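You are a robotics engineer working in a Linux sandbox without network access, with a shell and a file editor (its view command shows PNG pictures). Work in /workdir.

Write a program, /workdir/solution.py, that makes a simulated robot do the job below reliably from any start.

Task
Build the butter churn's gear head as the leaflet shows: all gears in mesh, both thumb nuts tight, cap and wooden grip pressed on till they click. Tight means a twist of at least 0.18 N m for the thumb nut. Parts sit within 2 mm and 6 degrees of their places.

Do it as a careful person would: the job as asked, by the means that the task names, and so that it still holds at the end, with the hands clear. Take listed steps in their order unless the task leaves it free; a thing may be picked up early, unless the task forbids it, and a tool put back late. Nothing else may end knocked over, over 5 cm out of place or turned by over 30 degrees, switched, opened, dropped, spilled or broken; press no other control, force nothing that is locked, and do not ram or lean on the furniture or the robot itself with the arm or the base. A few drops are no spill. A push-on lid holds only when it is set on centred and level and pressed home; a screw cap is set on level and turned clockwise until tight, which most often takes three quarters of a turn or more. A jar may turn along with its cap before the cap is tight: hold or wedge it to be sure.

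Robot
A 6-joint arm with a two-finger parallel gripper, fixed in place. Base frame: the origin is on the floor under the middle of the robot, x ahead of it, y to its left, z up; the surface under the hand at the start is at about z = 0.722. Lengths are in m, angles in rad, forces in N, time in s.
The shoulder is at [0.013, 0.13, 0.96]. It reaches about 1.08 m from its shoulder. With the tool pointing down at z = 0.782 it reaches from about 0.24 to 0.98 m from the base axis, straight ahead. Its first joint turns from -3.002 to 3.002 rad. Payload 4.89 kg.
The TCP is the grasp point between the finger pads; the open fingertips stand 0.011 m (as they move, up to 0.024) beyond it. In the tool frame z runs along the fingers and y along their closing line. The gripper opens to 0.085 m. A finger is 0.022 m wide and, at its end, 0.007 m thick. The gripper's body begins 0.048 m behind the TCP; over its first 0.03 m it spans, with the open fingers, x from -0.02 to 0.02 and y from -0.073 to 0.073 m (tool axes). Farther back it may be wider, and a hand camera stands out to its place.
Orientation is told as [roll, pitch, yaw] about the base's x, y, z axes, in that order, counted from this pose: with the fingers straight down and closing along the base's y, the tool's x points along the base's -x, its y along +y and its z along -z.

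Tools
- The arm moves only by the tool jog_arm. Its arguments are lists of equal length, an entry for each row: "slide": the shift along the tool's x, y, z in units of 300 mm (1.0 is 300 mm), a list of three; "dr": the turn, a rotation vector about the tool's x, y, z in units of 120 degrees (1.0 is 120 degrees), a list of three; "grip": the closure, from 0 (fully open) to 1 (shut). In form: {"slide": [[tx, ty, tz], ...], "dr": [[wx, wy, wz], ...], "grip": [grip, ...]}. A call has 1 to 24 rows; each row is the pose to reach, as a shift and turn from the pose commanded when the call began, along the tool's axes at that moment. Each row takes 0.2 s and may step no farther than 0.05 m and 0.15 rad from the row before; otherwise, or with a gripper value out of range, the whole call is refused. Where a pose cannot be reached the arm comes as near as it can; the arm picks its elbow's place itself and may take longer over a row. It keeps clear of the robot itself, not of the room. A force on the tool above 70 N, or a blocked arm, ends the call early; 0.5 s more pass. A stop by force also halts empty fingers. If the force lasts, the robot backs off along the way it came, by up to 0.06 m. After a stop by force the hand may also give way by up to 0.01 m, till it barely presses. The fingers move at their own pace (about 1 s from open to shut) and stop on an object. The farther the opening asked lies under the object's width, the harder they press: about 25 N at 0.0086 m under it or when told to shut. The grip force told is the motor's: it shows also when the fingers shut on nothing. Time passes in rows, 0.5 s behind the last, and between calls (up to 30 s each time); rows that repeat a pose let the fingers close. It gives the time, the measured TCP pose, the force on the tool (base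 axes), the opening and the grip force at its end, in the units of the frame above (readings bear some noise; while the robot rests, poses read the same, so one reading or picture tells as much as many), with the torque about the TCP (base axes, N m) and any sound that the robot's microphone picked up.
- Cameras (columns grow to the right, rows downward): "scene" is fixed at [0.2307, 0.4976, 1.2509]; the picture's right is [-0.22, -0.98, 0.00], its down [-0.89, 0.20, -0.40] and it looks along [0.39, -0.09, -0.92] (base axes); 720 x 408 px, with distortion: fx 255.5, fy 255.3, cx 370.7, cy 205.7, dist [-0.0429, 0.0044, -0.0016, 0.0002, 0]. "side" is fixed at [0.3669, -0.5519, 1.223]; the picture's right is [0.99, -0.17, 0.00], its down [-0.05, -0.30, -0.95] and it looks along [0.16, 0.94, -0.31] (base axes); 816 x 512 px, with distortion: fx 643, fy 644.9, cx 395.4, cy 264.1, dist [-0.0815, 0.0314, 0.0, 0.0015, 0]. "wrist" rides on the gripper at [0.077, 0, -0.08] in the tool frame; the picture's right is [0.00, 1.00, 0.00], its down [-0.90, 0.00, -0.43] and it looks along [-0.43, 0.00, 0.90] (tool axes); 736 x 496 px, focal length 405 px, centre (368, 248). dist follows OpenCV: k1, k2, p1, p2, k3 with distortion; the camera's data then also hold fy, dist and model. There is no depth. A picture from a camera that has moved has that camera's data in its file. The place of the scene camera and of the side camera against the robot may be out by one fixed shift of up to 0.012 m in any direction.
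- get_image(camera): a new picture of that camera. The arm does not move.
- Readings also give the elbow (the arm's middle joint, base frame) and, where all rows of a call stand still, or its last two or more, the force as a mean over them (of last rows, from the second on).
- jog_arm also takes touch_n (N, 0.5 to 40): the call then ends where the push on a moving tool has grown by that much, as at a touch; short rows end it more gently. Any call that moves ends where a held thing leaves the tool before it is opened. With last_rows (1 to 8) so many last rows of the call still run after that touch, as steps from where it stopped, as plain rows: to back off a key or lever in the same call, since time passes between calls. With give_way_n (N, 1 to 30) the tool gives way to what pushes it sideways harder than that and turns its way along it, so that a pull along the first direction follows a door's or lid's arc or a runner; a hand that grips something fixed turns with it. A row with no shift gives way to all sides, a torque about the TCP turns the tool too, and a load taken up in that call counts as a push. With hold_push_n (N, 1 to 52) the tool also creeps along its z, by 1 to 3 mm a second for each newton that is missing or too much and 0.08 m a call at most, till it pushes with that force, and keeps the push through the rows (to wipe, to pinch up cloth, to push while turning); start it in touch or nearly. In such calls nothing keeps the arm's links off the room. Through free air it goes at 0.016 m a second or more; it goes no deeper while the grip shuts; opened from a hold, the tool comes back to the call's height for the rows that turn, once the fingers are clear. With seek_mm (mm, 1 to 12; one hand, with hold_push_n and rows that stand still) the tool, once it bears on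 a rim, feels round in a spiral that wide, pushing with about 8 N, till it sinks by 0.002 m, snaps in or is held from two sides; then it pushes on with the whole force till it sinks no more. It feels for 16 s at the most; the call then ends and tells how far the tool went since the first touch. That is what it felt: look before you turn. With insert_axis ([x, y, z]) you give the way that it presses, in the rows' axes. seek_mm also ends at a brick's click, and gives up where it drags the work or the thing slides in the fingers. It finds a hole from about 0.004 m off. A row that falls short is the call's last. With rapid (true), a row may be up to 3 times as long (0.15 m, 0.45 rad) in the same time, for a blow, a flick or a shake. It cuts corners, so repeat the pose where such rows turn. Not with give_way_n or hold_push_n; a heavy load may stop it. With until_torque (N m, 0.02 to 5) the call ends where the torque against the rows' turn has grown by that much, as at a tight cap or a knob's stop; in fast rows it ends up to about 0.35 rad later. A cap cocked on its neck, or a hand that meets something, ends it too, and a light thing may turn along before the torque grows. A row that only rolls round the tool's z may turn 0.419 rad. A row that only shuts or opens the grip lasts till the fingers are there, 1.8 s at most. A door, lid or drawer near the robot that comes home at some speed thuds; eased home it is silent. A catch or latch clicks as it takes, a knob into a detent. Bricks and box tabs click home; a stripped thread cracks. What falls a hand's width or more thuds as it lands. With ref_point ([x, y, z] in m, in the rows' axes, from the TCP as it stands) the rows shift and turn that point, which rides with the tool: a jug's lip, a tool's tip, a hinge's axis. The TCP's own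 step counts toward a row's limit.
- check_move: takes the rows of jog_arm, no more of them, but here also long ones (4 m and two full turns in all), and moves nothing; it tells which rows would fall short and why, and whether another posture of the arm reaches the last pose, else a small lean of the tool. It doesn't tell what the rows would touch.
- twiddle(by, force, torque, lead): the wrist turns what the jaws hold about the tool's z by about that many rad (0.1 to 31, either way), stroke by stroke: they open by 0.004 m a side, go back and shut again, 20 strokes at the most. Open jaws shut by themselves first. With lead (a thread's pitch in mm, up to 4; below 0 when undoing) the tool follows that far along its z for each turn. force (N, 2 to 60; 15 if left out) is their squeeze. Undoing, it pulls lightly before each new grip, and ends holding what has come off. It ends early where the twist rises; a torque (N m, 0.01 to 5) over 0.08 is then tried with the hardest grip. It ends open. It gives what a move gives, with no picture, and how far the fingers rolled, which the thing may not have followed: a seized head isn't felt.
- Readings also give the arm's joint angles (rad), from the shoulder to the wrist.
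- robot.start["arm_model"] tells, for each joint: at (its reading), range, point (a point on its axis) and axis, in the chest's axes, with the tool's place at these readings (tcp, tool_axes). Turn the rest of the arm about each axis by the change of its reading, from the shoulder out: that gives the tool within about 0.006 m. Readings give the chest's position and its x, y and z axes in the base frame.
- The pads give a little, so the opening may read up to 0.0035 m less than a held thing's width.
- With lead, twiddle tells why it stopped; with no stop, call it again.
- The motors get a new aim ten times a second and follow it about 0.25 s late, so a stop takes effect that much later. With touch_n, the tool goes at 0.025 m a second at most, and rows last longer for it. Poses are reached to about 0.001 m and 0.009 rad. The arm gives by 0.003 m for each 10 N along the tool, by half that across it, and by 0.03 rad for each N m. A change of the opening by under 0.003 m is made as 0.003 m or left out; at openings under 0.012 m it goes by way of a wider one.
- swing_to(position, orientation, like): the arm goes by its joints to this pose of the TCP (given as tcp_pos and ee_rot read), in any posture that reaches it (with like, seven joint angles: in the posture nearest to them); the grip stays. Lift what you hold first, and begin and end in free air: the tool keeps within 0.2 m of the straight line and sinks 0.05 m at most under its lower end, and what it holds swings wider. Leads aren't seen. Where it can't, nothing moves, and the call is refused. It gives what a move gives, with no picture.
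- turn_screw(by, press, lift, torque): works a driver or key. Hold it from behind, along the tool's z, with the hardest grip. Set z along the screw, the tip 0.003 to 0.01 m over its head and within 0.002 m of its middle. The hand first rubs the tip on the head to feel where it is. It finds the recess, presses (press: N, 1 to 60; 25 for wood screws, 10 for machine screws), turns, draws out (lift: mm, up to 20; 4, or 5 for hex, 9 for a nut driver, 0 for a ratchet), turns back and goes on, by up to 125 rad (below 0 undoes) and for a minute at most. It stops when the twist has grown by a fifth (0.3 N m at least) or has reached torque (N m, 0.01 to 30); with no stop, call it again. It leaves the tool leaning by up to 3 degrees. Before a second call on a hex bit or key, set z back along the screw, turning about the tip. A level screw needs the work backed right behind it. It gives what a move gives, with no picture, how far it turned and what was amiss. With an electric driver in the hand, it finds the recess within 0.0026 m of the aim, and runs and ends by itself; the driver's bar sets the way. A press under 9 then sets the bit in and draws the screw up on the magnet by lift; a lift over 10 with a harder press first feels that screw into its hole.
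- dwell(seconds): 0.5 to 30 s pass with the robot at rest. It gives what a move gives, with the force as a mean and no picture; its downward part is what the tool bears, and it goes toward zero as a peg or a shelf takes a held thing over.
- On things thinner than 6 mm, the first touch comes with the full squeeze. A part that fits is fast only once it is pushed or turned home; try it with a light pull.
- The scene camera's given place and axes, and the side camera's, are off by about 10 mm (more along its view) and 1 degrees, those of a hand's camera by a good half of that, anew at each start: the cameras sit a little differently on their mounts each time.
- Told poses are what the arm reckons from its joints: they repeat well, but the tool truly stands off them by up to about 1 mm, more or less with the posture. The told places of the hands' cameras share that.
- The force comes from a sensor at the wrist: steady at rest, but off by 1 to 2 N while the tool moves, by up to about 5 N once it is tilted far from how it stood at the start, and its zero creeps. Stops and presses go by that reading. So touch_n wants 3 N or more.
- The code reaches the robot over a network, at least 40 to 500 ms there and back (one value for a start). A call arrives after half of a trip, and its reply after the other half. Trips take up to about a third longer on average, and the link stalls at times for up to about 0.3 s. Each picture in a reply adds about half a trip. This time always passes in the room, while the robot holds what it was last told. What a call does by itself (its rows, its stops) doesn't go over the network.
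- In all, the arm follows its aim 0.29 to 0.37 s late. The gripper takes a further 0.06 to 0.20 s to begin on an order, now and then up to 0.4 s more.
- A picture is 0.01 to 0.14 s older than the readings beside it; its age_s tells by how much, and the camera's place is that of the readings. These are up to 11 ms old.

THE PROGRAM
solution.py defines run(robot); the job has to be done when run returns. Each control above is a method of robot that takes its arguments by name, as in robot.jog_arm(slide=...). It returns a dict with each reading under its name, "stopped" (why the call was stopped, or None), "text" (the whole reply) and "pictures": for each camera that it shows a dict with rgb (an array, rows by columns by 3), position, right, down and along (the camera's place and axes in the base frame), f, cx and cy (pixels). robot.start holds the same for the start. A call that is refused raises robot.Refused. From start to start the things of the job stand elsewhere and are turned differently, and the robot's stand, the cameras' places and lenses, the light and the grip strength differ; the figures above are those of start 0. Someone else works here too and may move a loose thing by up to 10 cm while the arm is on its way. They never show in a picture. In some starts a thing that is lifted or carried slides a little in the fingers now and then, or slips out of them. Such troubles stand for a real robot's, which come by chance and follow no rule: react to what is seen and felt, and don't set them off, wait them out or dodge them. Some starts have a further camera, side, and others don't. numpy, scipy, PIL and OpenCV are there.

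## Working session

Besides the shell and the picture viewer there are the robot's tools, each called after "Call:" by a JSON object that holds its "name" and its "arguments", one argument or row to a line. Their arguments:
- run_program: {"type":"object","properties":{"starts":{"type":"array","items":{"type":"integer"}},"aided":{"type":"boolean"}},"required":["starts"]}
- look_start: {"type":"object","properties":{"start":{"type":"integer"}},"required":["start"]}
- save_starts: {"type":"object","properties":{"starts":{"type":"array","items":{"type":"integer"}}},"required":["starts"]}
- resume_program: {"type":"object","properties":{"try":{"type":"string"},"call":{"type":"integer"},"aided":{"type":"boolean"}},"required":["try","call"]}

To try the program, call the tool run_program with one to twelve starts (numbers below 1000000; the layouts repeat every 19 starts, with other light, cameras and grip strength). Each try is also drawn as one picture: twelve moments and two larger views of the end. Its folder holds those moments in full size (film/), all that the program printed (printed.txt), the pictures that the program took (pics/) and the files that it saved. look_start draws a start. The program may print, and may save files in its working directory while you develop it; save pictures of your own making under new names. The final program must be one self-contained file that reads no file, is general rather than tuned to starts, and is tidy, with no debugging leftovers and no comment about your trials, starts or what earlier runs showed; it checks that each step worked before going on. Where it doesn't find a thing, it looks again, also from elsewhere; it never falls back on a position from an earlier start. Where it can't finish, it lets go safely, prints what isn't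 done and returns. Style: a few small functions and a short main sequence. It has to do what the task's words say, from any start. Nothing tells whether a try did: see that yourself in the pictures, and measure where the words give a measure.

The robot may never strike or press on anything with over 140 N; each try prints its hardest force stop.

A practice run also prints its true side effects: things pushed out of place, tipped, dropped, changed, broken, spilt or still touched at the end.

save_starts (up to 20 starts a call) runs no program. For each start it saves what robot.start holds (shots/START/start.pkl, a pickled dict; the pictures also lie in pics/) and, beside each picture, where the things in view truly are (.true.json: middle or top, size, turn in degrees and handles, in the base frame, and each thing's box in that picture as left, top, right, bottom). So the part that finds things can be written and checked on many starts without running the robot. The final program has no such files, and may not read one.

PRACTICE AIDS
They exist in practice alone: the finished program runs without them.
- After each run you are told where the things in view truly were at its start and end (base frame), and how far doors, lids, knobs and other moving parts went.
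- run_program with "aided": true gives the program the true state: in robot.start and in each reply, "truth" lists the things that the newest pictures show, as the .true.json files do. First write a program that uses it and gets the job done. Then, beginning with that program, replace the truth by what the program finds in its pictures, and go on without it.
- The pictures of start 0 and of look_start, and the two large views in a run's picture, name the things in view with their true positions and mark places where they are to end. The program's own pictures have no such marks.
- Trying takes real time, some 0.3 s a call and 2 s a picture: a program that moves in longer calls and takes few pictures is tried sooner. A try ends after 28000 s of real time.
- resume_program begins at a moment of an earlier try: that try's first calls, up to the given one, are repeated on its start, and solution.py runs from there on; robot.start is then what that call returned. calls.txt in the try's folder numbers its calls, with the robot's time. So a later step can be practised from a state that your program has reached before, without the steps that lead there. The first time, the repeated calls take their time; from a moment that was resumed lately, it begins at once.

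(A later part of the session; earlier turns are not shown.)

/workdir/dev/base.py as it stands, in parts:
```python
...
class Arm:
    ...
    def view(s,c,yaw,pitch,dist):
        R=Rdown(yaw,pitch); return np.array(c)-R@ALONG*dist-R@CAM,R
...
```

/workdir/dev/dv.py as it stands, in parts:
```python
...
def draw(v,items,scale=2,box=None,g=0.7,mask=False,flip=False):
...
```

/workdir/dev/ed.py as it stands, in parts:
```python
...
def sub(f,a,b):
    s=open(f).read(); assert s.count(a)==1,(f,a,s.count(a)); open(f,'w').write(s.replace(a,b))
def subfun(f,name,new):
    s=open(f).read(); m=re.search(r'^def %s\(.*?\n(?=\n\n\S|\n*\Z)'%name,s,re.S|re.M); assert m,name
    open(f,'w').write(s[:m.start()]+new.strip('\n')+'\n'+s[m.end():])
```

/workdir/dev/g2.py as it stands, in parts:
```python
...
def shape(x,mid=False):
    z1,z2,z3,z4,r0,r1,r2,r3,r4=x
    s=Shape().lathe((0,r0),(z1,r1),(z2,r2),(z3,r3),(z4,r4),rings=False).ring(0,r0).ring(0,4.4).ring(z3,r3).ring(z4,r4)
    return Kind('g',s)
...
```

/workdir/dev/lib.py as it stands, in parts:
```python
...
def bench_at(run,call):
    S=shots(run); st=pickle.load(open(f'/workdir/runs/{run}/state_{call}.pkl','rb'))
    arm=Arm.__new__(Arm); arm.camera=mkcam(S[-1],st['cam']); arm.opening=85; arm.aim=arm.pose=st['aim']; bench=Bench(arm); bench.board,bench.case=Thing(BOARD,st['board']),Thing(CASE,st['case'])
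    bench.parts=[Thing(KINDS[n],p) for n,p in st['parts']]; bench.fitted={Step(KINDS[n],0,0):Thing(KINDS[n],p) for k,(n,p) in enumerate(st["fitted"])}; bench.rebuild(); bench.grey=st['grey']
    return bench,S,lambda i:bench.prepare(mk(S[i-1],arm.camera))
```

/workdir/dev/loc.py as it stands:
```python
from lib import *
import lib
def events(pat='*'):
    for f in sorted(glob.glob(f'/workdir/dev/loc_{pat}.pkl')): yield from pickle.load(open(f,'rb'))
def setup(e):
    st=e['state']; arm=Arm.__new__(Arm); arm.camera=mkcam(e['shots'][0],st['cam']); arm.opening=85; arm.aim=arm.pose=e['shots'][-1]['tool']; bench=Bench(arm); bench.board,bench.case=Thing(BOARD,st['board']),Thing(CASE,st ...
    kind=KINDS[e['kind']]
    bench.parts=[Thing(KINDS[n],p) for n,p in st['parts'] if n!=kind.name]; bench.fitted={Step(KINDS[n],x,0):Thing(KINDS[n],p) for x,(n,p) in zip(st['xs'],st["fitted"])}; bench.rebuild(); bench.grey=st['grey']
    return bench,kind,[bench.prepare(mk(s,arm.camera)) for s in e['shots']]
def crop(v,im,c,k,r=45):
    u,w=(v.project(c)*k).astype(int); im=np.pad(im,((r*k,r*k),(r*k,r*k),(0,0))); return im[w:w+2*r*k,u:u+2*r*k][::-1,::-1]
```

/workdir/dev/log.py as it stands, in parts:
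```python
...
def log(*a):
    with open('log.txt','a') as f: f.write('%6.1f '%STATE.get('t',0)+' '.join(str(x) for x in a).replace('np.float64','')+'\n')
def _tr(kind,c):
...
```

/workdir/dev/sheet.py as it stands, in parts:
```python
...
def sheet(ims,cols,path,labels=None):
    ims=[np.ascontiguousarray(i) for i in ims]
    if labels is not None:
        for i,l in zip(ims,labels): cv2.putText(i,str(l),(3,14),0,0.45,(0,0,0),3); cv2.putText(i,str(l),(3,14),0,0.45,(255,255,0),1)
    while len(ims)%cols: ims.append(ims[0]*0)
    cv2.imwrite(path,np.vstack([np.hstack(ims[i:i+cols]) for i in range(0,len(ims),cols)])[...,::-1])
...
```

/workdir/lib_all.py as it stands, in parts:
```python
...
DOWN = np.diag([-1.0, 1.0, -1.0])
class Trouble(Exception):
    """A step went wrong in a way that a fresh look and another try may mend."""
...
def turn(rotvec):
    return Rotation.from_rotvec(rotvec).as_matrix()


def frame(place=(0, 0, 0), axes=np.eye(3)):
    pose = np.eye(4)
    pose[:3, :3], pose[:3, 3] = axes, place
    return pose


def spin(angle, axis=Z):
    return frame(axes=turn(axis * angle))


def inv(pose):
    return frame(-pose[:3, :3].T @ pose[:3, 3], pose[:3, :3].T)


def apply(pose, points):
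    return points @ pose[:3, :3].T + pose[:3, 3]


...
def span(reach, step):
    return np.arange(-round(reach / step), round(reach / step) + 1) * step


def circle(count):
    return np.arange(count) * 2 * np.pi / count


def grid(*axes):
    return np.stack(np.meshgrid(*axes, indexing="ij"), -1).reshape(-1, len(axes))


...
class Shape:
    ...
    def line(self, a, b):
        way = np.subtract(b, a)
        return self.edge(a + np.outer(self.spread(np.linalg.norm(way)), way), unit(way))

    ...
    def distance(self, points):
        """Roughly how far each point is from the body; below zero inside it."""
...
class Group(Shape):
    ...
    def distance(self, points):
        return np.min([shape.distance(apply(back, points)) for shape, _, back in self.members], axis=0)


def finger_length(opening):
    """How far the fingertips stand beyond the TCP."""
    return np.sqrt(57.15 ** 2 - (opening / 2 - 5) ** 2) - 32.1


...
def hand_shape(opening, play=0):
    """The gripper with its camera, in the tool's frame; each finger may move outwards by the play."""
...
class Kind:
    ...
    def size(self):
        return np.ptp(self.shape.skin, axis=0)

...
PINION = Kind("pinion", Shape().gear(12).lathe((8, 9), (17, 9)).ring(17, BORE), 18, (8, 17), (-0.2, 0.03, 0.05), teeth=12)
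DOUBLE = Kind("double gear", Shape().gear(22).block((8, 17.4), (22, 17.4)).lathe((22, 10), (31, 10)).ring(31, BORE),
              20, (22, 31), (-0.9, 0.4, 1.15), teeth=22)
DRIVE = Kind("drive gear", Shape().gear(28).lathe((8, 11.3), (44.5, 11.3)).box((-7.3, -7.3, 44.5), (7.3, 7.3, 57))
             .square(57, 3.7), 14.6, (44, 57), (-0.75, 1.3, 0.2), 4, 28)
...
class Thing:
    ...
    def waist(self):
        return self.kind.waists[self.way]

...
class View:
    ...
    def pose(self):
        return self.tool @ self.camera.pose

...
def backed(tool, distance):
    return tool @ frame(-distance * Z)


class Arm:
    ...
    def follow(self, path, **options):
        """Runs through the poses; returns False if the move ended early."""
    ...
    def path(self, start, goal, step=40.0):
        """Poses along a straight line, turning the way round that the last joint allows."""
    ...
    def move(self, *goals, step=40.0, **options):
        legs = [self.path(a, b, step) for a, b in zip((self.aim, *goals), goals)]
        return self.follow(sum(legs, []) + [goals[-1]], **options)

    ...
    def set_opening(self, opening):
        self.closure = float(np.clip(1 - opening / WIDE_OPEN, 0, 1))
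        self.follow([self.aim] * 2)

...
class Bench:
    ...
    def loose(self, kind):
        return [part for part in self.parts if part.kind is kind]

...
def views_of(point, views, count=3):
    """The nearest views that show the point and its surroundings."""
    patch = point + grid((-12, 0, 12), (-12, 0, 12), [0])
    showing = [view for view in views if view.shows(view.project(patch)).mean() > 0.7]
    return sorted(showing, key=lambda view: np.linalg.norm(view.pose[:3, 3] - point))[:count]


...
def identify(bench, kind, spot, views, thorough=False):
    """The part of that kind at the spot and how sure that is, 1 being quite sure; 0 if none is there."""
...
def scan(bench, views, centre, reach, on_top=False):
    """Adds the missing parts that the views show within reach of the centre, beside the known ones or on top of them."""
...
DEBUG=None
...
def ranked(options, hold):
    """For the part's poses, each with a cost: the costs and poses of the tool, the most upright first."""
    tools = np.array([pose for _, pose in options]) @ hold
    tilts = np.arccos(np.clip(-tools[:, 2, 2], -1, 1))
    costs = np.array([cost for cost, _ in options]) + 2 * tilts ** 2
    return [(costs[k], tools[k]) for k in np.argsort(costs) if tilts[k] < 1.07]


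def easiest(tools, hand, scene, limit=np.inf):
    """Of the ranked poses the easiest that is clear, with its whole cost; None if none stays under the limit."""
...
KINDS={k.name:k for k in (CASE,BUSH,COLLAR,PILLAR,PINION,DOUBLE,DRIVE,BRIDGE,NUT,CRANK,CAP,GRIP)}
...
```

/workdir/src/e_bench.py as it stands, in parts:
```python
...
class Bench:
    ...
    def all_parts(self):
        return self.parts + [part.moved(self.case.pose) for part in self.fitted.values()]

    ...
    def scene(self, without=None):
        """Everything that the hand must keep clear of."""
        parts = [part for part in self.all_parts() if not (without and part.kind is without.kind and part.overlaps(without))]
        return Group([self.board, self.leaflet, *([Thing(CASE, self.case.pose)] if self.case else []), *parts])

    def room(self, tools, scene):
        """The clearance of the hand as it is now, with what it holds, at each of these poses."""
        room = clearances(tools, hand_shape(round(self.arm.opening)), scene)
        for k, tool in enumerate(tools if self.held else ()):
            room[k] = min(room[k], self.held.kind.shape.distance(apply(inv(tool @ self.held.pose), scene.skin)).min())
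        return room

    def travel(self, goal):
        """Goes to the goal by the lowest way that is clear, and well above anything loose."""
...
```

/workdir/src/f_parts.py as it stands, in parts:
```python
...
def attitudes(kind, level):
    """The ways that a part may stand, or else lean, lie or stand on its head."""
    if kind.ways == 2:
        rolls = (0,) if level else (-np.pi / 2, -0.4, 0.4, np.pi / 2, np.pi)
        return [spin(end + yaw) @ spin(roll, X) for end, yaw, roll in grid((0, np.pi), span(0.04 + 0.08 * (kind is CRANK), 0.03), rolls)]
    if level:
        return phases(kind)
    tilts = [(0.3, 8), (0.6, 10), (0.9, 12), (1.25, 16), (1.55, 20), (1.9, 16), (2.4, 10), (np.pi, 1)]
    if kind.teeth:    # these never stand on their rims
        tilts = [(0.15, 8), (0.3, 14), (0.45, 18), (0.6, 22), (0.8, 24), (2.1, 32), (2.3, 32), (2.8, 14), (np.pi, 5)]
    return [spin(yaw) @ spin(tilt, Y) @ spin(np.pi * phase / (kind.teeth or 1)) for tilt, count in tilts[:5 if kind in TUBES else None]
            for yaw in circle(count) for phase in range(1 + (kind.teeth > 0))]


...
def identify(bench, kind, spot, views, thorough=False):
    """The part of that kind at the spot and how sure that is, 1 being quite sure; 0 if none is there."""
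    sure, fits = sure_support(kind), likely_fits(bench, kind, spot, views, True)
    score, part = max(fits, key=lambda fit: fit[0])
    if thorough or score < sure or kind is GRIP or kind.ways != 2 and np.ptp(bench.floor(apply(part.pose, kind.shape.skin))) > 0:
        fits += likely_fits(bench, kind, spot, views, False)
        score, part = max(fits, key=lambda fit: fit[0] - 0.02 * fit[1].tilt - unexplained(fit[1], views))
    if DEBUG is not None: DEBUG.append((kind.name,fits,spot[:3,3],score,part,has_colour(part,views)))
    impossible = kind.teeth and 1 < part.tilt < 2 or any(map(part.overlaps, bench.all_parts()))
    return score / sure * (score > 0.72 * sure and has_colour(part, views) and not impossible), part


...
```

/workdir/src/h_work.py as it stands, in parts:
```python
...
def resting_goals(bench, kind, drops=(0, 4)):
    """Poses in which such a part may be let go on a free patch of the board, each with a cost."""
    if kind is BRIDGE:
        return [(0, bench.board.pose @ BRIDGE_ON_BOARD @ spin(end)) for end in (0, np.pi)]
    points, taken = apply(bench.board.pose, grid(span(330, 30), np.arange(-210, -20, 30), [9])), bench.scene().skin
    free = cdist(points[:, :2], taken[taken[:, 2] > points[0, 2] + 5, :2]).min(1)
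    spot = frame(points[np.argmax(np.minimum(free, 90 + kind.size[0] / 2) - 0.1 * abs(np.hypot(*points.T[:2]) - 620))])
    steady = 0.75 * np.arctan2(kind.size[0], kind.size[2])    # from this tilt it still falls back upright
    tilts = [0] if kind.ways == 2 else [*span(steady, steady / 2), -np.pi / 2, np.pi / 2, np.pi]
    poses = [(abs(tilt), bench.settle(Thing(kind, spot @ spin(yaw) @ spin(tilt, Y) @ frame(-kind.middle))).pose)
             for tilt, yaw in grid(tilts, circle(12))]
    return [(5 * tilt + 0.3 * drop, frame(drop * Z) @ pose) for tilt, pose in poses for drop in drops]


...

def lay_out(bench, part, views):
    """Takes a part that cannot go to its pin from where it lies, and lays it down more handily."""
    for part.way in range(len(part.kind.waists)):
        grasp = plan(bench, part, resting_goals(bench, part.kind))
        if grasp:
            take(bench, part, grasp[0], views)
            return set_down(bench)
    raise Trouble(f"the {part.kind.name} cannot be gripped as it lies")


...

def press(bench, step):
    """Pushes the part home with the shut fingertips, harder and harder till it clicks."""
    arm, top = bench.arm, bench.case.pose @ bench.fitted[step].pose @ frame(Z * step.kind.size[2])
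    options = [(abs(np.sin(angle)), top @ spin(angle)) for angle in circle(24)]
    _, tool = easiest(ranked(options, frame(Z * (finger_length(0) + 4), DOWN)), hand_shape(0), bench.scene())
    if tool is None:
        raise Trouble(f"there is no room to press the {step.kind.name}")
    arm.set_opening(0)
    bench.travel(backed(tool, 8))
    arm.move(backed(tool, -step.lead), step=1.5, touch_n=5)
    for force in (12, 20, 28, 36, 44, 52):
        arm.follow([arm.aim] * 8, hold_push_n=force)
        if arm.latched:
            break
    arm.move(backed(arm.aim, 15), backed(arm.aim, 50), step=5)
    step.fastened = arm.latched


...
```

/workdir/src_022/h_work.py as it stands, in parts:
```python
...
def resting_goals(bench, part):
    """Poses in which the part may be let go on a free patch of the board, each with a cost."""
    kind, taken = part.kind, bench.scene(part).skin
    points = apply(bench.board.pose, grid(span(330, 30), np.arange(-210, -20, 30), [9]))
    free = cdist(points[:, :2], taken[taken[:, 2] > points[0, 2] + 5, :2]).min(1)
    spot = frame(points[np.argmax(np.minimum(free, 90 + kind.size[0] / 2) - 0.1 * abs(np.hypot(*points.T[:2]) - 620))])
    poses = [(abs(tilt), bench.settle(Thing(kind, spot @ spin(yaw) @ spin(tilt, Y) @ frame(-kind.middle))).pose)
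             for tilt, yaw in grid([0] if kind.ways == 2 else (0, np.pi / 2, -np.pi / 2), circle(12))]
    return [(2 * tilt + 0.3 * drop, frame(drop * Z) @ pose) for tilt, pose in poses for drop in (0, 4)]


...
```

View /workdir/pics/t.png

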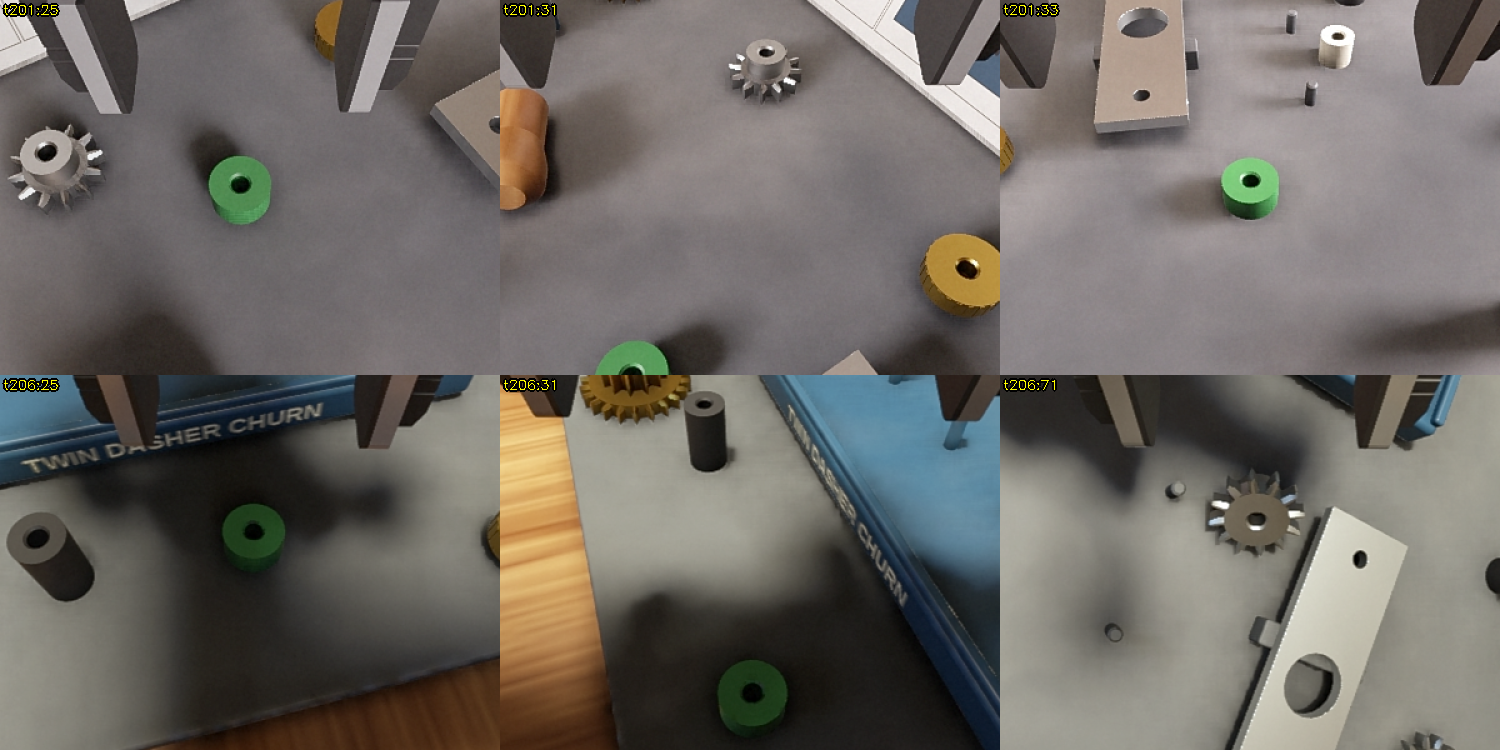

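```bash
cd /workdir && cat > /tmp/e5.py <<'E'
import sys; sys.path.insert(0,'dev')
from ed import *
f='src/h_work.py'
sub(f,'''    points, taken = apply(bench.board.pose, grid(span(330, 30), np.arange(-210, -20, 30), [9])), bench.scene().skin
    free = cdist(points[:, :2], taken[taken[:, 2] > points[0, 2] + 5, :2]).min(1)
    spot = frame(points[np.argmax(np.minimum(free, 90 + kind.size[0] / 2) - 0.1 * abs(np.hypot(*points.T[:2]) - 620))])
    steady = 0.75 * np.arctan2(kind.size[0], kind.size[2])    # from this tilt it still falls back upright
    tilts = [0] if kind.ways == 2 else [*span(steady, steady / 2), -np.pi / 2, np.pi / 2, np.pi]
''','''    points = apply(bench.board.pose, grid(span(330, 30), np.arange(-210, -20, 30), [9]))
    merits = np.minimum(bench.space(points), 90 + kind.size[0] / 2) - 0.1 * abs(np.hypot(*points.T[:2]) - 620)
    spot = frame(points[merits.argmax()])
    steady = 1.15 if kind.teeth else 0.75 * np.arctan2(kind.size[0], kind.size[2])    # from there it falls back upright
    tilts = [0] if kind.ways == 2 else [*span(steady, steady / 2), np.pi] + [-np.pi / 2, np.pi / 2] * (not kind.teeth)
''')
sub(f,'''def lay_out(bench, part, views):''','''def touch(bench, spot, depth):
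    """Lowers the shut fingertips along the spot's z till they bear on it, at most by that depth."""
    options = [(abs(np.sin(angle)), spot @ spin(angle)) for angle in circle(24)]
    _, tool = easiest(ranked(options, frame(Z * (finger_length(0) + 4), DOWN)), hand_shape(0), bench.scene())
    if tool is None:
        raise Trouble("there is no room for the fingers")
    bench.arm.set_opening(0)
    bench.travel(backed(tool, 8))
    bench.arm.move(backed(tool, -depth), step=1.5, touch_n=5)


def drag_clear(bench, part):
    """Slides the part under the fingertips to where there is more space."""
    arm, skin = bench.arm, apply(part.pose, part.kind.shape.skin)
    shift = max((45 * turn(Z * angle) @ X for angle in circle(16)),
                key=lambda shift: sum(bench.space(skin + share * shift, part).min() for share in (0.3, 0.6, 1)))
    plumb = (part.pose @ part.waist.pose)[:3, 3] + np.outer(np.arange(40, -1, -0.5), Z)
    touch(bench, frame(plumb[np.argmax(part.kind.shape.distance(apply(inv(part.pose), plumb)) < 0)]), 8)
    arm.move(frame(shift) @ arm.aim, step=4, hold_push_n=8)
    arm.move(backed(arm.aim, 15), backed(arm.aim, 60), step=10)
    part.pose = frame(shift) @ part.pose


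def lay_out(bench, part, views):''')
sub(f,'''    raise Trouble(f"the {part.kind.name} cannot be gripped as it lies")
''','''    drag_clear(bench, part)
''')
subfun(f,'press','''
def press(bench, step):
    """Pushes the part home with the shut fingertips, harder and harder till it clicks."""
    arm = bench.arm
    touch(bench, bench.case.pose @ bench.fitted[step].pose @ frame(Z * step.kind.size[2]), step.lead)
    for force in (12, 20, 28, 36, 44, 52):
        arm.follow([arm.aim] * 8, hold_push_n=force)
        if arm.latched:
            break
    arm.move(backed(arm.aim, 15), backed(arm.aim, 50), step=5)
    step.fastened = arm.latched
''')
sub(f,'''        lay_out(bench, part, views)
''','''        lay_out(bench, part, views)
    raise Trouble(f"the {step.kind.name} cannot be gripped as it lies")
''')
f='src/e_bench.py'
sub(f,'''    def room(self, tools, scene):''','''    def space(self, points, without=None):
        """How far each point is, seen from above, from anything that stands higher than the board."""
        taken = self.scene(without).skin
        return cdist(points[:, :2], taken[taken[:, 2] > self.board.pose[2, 3] + 14, :2]).min(1)

    def room(self, tools, scene):''')
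f='src/f_parts.py'
sub(f,'''    if kind.teeth:    # these never stand on their rims
        tilts = [(0.15, 8), (0.3, 14), (0.45, 18), (0.6, 22), (0.8, 24), (2.1, 32), (2.3, 32), (2.8, 14), (np.pi, 5)]''',
'''    if kind.teeth:
        tilts = [(0.15, 8), (0.3, 14), (0.45, 18), (0.6, 22), (0.8, 24), (1.57, 32), (2.1, 32), (2.3, 32), (2.8, 14), (np.pi, 5)]''')
sub(f,"impossible = kind.teeth and 1 < part.tilt < 2 or any(map(part.overlaps, bench.all_parts()))","impossible = kind.teeth and 1 < part.tilt < 2 and score < sure or any(map(part.overlaps, bench.all_parts()))")
E
python3 /tmp/e5.py; grep -n -E "survey shot|scan missing" runs/037_start199/log.txt | tail -14;  grep -E "located|let go|survey" runs/037_start206/log.txt | tail -14 | cut -c1-150; ls runs/037_start199/ runs/037_start206
```

```text
122:1273.8 scan missing  ['pinion'] -> ['pinion']
123:1312.0 scan missing {'on_top': True} ['pinion'] -> ['pinion']
129:1400.1 survey shot 164
130:1400.1 scan missing  ['drive gear', 'pinion'] -> ['drive gear', 'pinion']
131:1439.4 scan missing {'on_top': True} ['drive gear', 'pinion'] -> ['drive gear', 'pinion']
132:1502.6 survey shot 178
133:1502.6 scan missing  ['drive gear', 'pinion'] -> ['pinion']
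134:1540.8 scan missing {'on_top': True} ['pinion'] -> ['pinion']
135:1608.2 survey shot 192
136:1608.2 scan missing  ['pinion'] -> ['pinion']
137:1646.4 scan missing {'on_top': True} ['pinion'] -> ['pinion']
138:1709.0 survey shot 206
139:1709.0 scan missing  ['drive gear', 'pinion'] -> ['pinion']
140:1747.2 scan missing {'on_top': True} ['pinion'] -> ['pinion']
1778.1 survey shot 227
1815.4 located pinion [428.2 884.9 739.7] tilt 179.5 yaw 103 ERR [0.2 0.9 0.7] truetilt 180 yaw -137 s 0.55 shot 229
1849.4 let go F [ 0.5  2.2 -0.3] p [451.7 846.7 762.6]
1920.4 survey shot 244
2009.0 survey shot 258
2048.1 located pinion [424.1 884.9 739.9] tilt 179.8 yaw 168 ERR [0.1 0.9 0.9] truetilt 180 yaw 108 s 0.56 shot 260
2086.7 let go F [-1.1  1.7  1.4] p [434.2 850.4 761.9]
2157.5 survey shot 275
2261.8 survey shot 289
2365.2 survey shot 303
2494.2 survey shot 321
2598.8 survey shot 335
2704.3 survey shot 349
2806.0 survey shot 363
runs/037_start199/:
calls.txt
film
film.png
log.txt
pics
printed.txt
shots.pkl
solution.py
state_106.pkl
state_22.pkl
state_319.pkl

runs/037_start206:
calls.txt
film
film.png
log.txt
pics
printed.txt
shots.pkl
solution.py
state_161.pkl
state_22.pkl
state_266.pkl
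```

```bash
cd /workdir && cat > dev/k8.py <<'E'
from loc import *
import time,sys
run,call=sys.argv[1],int(sys.argv[2]); b,S,view=bench_at(run,call); parts=list(b.parts); ims=[]
for end in map(int,sys.argv[3:]):
    b.parts=[p for p in parts if p.kind is not PINION]; V=[view(i) for i in range(end-11,end+1)]; lib.DEBUG=[]; t0=time.time()
    scan(b,V,apply(b.board.pose,-110*Y),600)
    T={(tuple(t['centre']),t['tilt']) for s in S[end-12:end] for t in s['truth'] if t['name']=='pinion'}
    print(run,end,T,[(p.middle,round(np.degrees(p.tilt))) for p in b.loose(PINION)],'%.0fs'%(time.time()-t0),flush=True)
    c=1000*np.array([c for c,t in T if t>30][0])
    print('    near:',[(k,round(x[3],2),round(np.degrees(x[4].tilt)),x[5]) for k,x in enumerate(d for d in lib.DEBUG if d[0]=='pinion') if np.linalg.norm(x[2][:2]-c[:2])<30],'others',[(round(float(x[3]),2),round(np.degrees(x[4].tilt))) for x in lib.DEBUG if x[0]=='pinion' and x[3]>.27 and np.linalg.norm(x[2][:2]-c[:2])>=30])
    ims+=[crop(v,draw(v,b.loose(PINION),k=4),c,4) for v in views_of(c,V)]
sheet(ims,6,'/workdir/pics/t%s.png'%run[-3:],['']*len(ims))
E
./py dev/k8.py 037_start199 319 164 178 192 206 > /tmp/a.txt 2>&1 & cd /workdir; ./py dev/k8.py 037_start206 266 275 289 303 321 > /tmp/b.txt 2>&1; wait; cat /tmp/a.txt /tmp/b.txt | sed 's/np.float64//g; s/np.True_/T/g'; ./py -c "
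import cv2,numpy as np
a,b=cv2.imread('pics/t199.png'),cv2.imread('pics/t206.png'); cv2.imwrite('pics/t.png',cv2.resize(np.vstack([a,b]),None,fx=.6,fy=.6,interpolation=cv2.INTER_AREA))"
```

```text
037_start199 164 {((0.634, 0.41, 0.76), 0), ((0.38, 0.554, 0.748), 90)} [(array([554.03, 389.12, 747.81]), 120)] 104s
    near: [(1, (0.26), 90, T), (3, (0.14), 124, T), (17, (0.0), 5, T)] others [(0.5, 1), (0.32, 120), (0.3, 12), (0.36, 0)]
037_start199 178 {((0.634, 0.41, 0.76), 0), ((0.38, 0.554, 0.748), 90)} [] 122s
    near: [(1, (0.28), 90, T), (11, (0.06), 2, T), (16, (0.1), 0, T)] others [(0.5, 1), (0.28, 121), (0.51, 1), (0.49, 2)]
037_start199 192 {((0.634, 0.41, 0.76), 0), ((0.38, 0.554, 0.748), 90)} [] 109s
    near: [(1, (0.2), 114, T), (8, (0.07), 2, T), (16, (0.12), 2, T), (21, (0.12), 2, T)] others [(0.48, 1), (0.48, 0), (0.29, 122), (0.44, 2), (0.3, 132)]
037_start199 206 {((0.634, 0.41, 0.76), 0), ((0.38, 0.554, 0.748), 90)} [] 111s
    near: [(1, (0.27), 89, T), (2, (0.14), 126, T), (19, (0.0), 3, T)] others [(0.5, 1), (0.3, 112), (0.28, 87), (0.43, 4), (0.29, 9)]
037_start206 275 {((0.439, 0.865, 0.748), 90), ((0.653, 0.551, 0.76), 0)} [] 115s
    near: [(1, (0.26), 90, T), (5, (0.0), 3, T), (8, (0.26), 91, T), (12, (0.17), 86, T)] others [(0.43, 2), (0.49, 1)]
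037_start206 289 {((0.439, 0.865, 0.748), 90), ((0.653, 0.551, 0.76), 0)} [(array([556.63, 553.89, 743.51]), 132)] 119s
    near: [(1, (0.23), 91, T), (8, (0.0), 2, T), (10, (0.1), 2, T), (11, (0.0), 1, T)] others [(0.46, 1), (0.27, 119), (0.31, 139), (0.29, 132)]
037_start206 303 {((0.439, 0.865, 0.748), 90), ((0.653, 0.551, 0.76), 0)} [] 126s
    near: [(2, (0.0), 10, T), (8, (0.14), 127, T), (9, (0.28), 91, T), (20, (0.0), 2, T)] others [(0.54, 0), (0.39, 7)]
037_start206 321 {((0.439, 0.865, 0.748), 90), ((0.653, 0.551, 0.76), 0)} [] 120s
    near: [(1, (0.25), 90, T), (9, (0.0), 3, T), (11, (0.0), 1, T), (18, (0.11), 2, T)] others [(0.51, 1), (0.31, 141), (0.35, 20)]
```

View /workdir/pics/t.png

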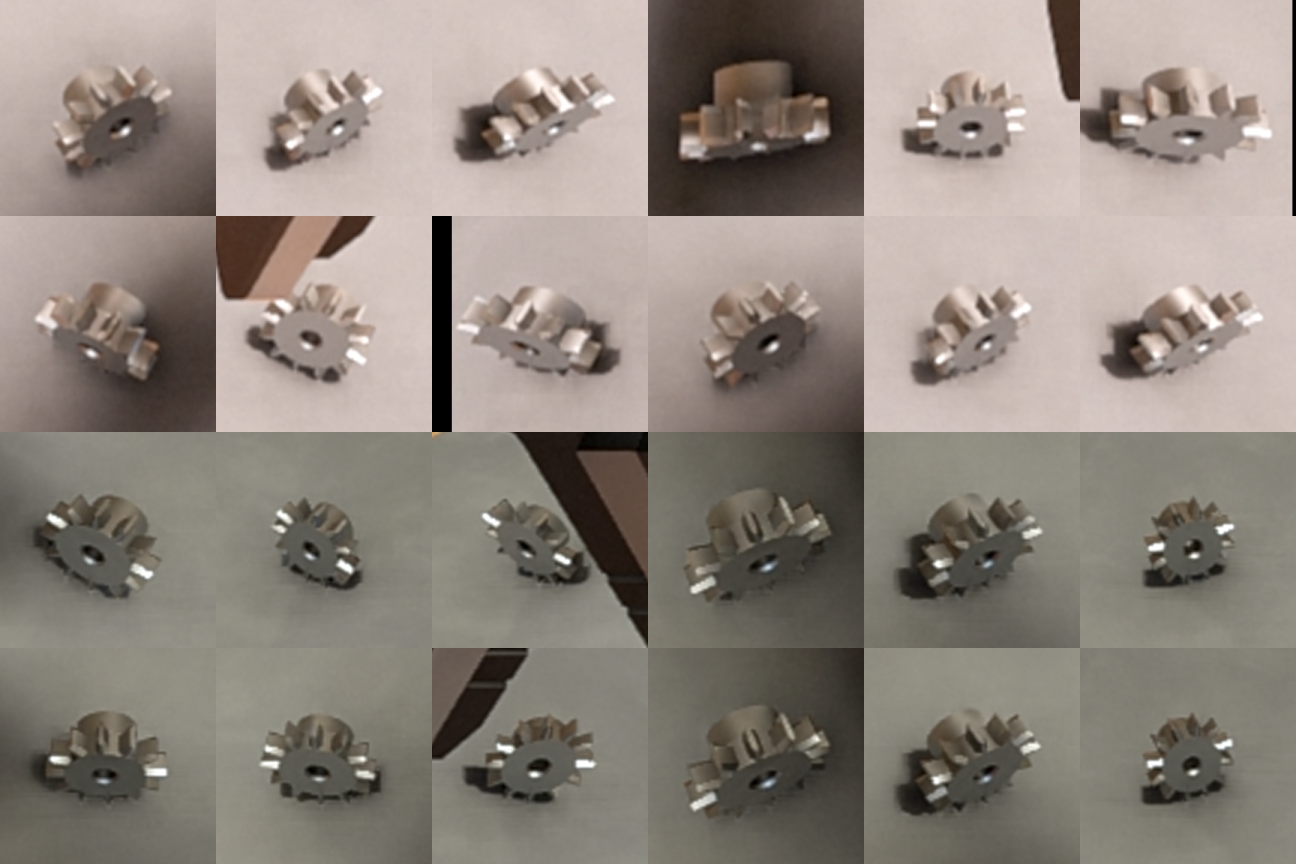

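```bash
cd /workdir && cat > dev/k9.py <<'E'
from loc import *
import time,sys
base={k:(k.shape.points.copy(),k.shape.tangents.copy()) for k in (PINION,DOUBLE,DRIVE)}
def variant(v):
    for k,(p,t) in base.items():
        s=k.shape; s.points,s.tangents=p,t; root,tip=1.25*k.teeth-3.1,1.25*k.teeth+2.4
        for a in circle(k.teeth):
            for r,y in {0:[],1:[(tip+.25,0)],2:[(tip+.25,0),(root+.4,2.4),(root+.4,-2.4)],3:[(tip+.25,.8),(tip+.25,-.8)]}[v]:
                s.line(*apply(spin(a),np.array([(r,y,1),(r,y,7)])))
cases=[]
for run,call,ends,c,f in (('037_start199',319,(164,178,192),(380,554,748),(554,389,748)),('037_start206',266,(275,289,303),(439,865,748),(556.6,554,743.5))):
    b,S,view=bench_at(run,call)
    for end in ends:
        V=[view(i) for i in range(end-11,end+1)]
        for name,x in (('rim',c),('false',f)): cases.append((name,b,PINION,np.array(x,float),views_of(np.array(x,float),V)))
    del S
n=0
for e in events():
    if KINDS[e['kind']].teeth and (e['tilt']>10 and e['shot'] not in (55,61,67,74,96) or (n:=n+1)%9==0):
        b,k,V=setup(e); cases.append(('%s%d'%(k.name[:3],e['true']['tilt']),b,k,e['mid'],V))
cases.sort(key=lambda c:c[0])
for v in map(int,sys.argv[1:]):
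    variant(v); out=[]
    for name,b,k,c,V in cases:
        lib.DEBUG=[]; identify(b,k,frame(c),V,True); x=lib.DEBUG[0]; out.append('%s:%.2f/%d'%(name,x[3],np.degrees(x[4].tilt)))
    print(v,*out,flush=True)
E
./py dev/k9.py 0 1 > /tmp/a.txt 2>&1 & cd /workdir; ./py dev/k9.py 2 3 > /tmp/b.txt 2>&1; wait; cat /tmp/a.txt /tmp/b.txt
```

```text
0 dou0:0.64/0 dou0:0.62/0 dou0:0.59/0 dri0:0.60/0 false:0.23/121 false:0.25/133 false:0.28/121 false:0.31/127 false:0.31/126 false:0.00/0 pin0:0.51/0 pin0:0.55/0 pin133:0.39/129 pin133:0.39/131 pin133:0.38/132 pin133:0.39/132 pin16:0.52/15 pin17:0.56/17 pin180:0.62/178 pin19:0.53/18 pin20:0.51/19 pin22:0.53/21 pin30:0.51/28 rim:0.00/3 rim:0.28/90 rim:0.00/0 rim:0.26/90 rim:0.23/90 rim:0.28/90
1 dou0:0.62/0 dou0:0.59/0 dou0:0.57/0 dri0:0.59/0 false:0.00/2 false:0.21/46 false:0.00/7 false:0.06/0 false:0.00/1 false:0.15/110 pin0:0.49/0 pin0:0.52/0 pin133:0.38/132 pin133:0.40/132 pin133:0.37/132 pin133:0.37/132 pin16:0.53/15 pin17:0.55/17 pin180:0.58/178 pin19:0.51/18 pin20:0.51/19 pin22:0.52/21 pin30:0.51/29 rim:0.24/90 rim:0.32/90 rim:0.24/89 rim:0.28/90 rim:0.26/90 rim:0.29/90
2 dou0:0.58/0 dou0:0.56/0 dou0:0.54/0 dri0:0.57/0 false:0.00/22 false:0.20/46 false:0.00/7 false:0.06/2 false:0.20/125 false:0.13/114 pin0:0.46/0 pin0:0.49/0 pin133:0.32/130 pin133:0.37/132 pin133:0.32/132 pin133:0.32/132 pin16:0.50/15 pin17:0.52/16 pin180:0.55/178 pin19:0.50/18 pin20:0.48/19 pin22:0.49/21 pin30:0.50/28 rim:0.23/90 rim:0.29/91 rim:0.22/89 rim:0.26/90 rim:0.23/90 rim:0.27/90
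3 dou0:0.58/0 dou0:0.56/0 dou0:0.54/0 dri0:0.56/0 false:0.00/24 false:0.20/48 false:0.00/7 false:0.07/2 false:0.00/0 false:0.14/112 pin0:0.46/0 pin0:0.50/0 pin133:0.36/132 pin133:0.41/132 pin133:0.36/132 pin133:0.36/132 pin16:0.52/15 pin17:0.53/16 pin180:0.57/178 pin19:0.50/17 pin20:0.50/20 pin22:0.49/21 pin30:0.52/29 rim:0.25/89 rim:0.30/90 rim:0.23/89 rim:0.28/90 rim:0.26/90 rim:0.29/90
```

```bash
cd /workdir; ls; wc -l src/*; cat build; cat dev/k9.py
```

```text
build
dev
ev
lib_all.py
mem.log
pics
py
runs
shots
solution.py
src
src_021
src_022
src_023
src_035
src_036
start0
tools_list.py
  102 src/a_geometry.py
  280 src/b_shapes.py
  192 src/c_vision.py
  112 src/d_arm.py
  279 src/e_bench.py
  181 src/f_parts.py
   80 src/g_grasp.py
  412 src/h_work.py
 1638 total
#!/bin/bash
cd /workdir; cat src/[a-z]_*.py "$@" > solution.py
from loc import *
import time,sys
base={k:(k.shape.points.copy(),k.shape.tangents.copy()) for k in (PINION,DOUBLE,DRIVE)}
def variant(v):
    for k,(p,t) in base.items():
        s=k.shape; s.points,s.tangents=p,t; root,tip=1.25*k.teeth-3.1,1.25*k.teeth+2.4
        for a in circle(k.teeth):
            for r,y in {0:[],1:[(tip+.25,0)],2:[(tip+.25,0),(root+.4,2.4),(root+.4,-2.4)],3:[(tip+.25,.8),(tip+.25,-.8)]}[v]:
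                s.line(*apply(spin(a),np.array([(r,y,1),(r,y,7)])))
cases=[]
for run,call,ends,c,f in (('037_start199',319,(164,178,192),(380,554,748),(554,389,748)),('037_start206',266,(275,289,303),(439,865,748),(556.6,554,743.5))):
    b,S,view=bench_at(run,call)
    for end in ends:
        V=[view(i) for i in range(end-11,end+1)]
        for name,x in (('rim',c),('false',f)): cases.append((name,b,PINION,np.array(x,float),views_of(np.array(x,float),V)))
    del S
n=0
for e in events():
    if KINDS[e['kind']].teeth and (e['tilt']>10 and e['shot'] not in (55,61,67,74,96) or (n:=n+1)%9==0):
        b,k,V=setup(e); cases.append(('%s%d'%(k.name[:3],e['true']['tilt']),b,k,e['mid'],V))
cases.sort(key=lambda c:c[0])
for v in map(int,sys.argv[1:]):
    variant(v); out=[]
    for name,b,k,c,V in cases:
        lib.DEBUG=[]; identify(b,k,frame(c),V,True); x=lib.DEBUG[0]; out.append('%s:%.2f/%d'%(name,x[3],np.degrees(x[4].tilt)))
    print(v,*out,flush=True)
```

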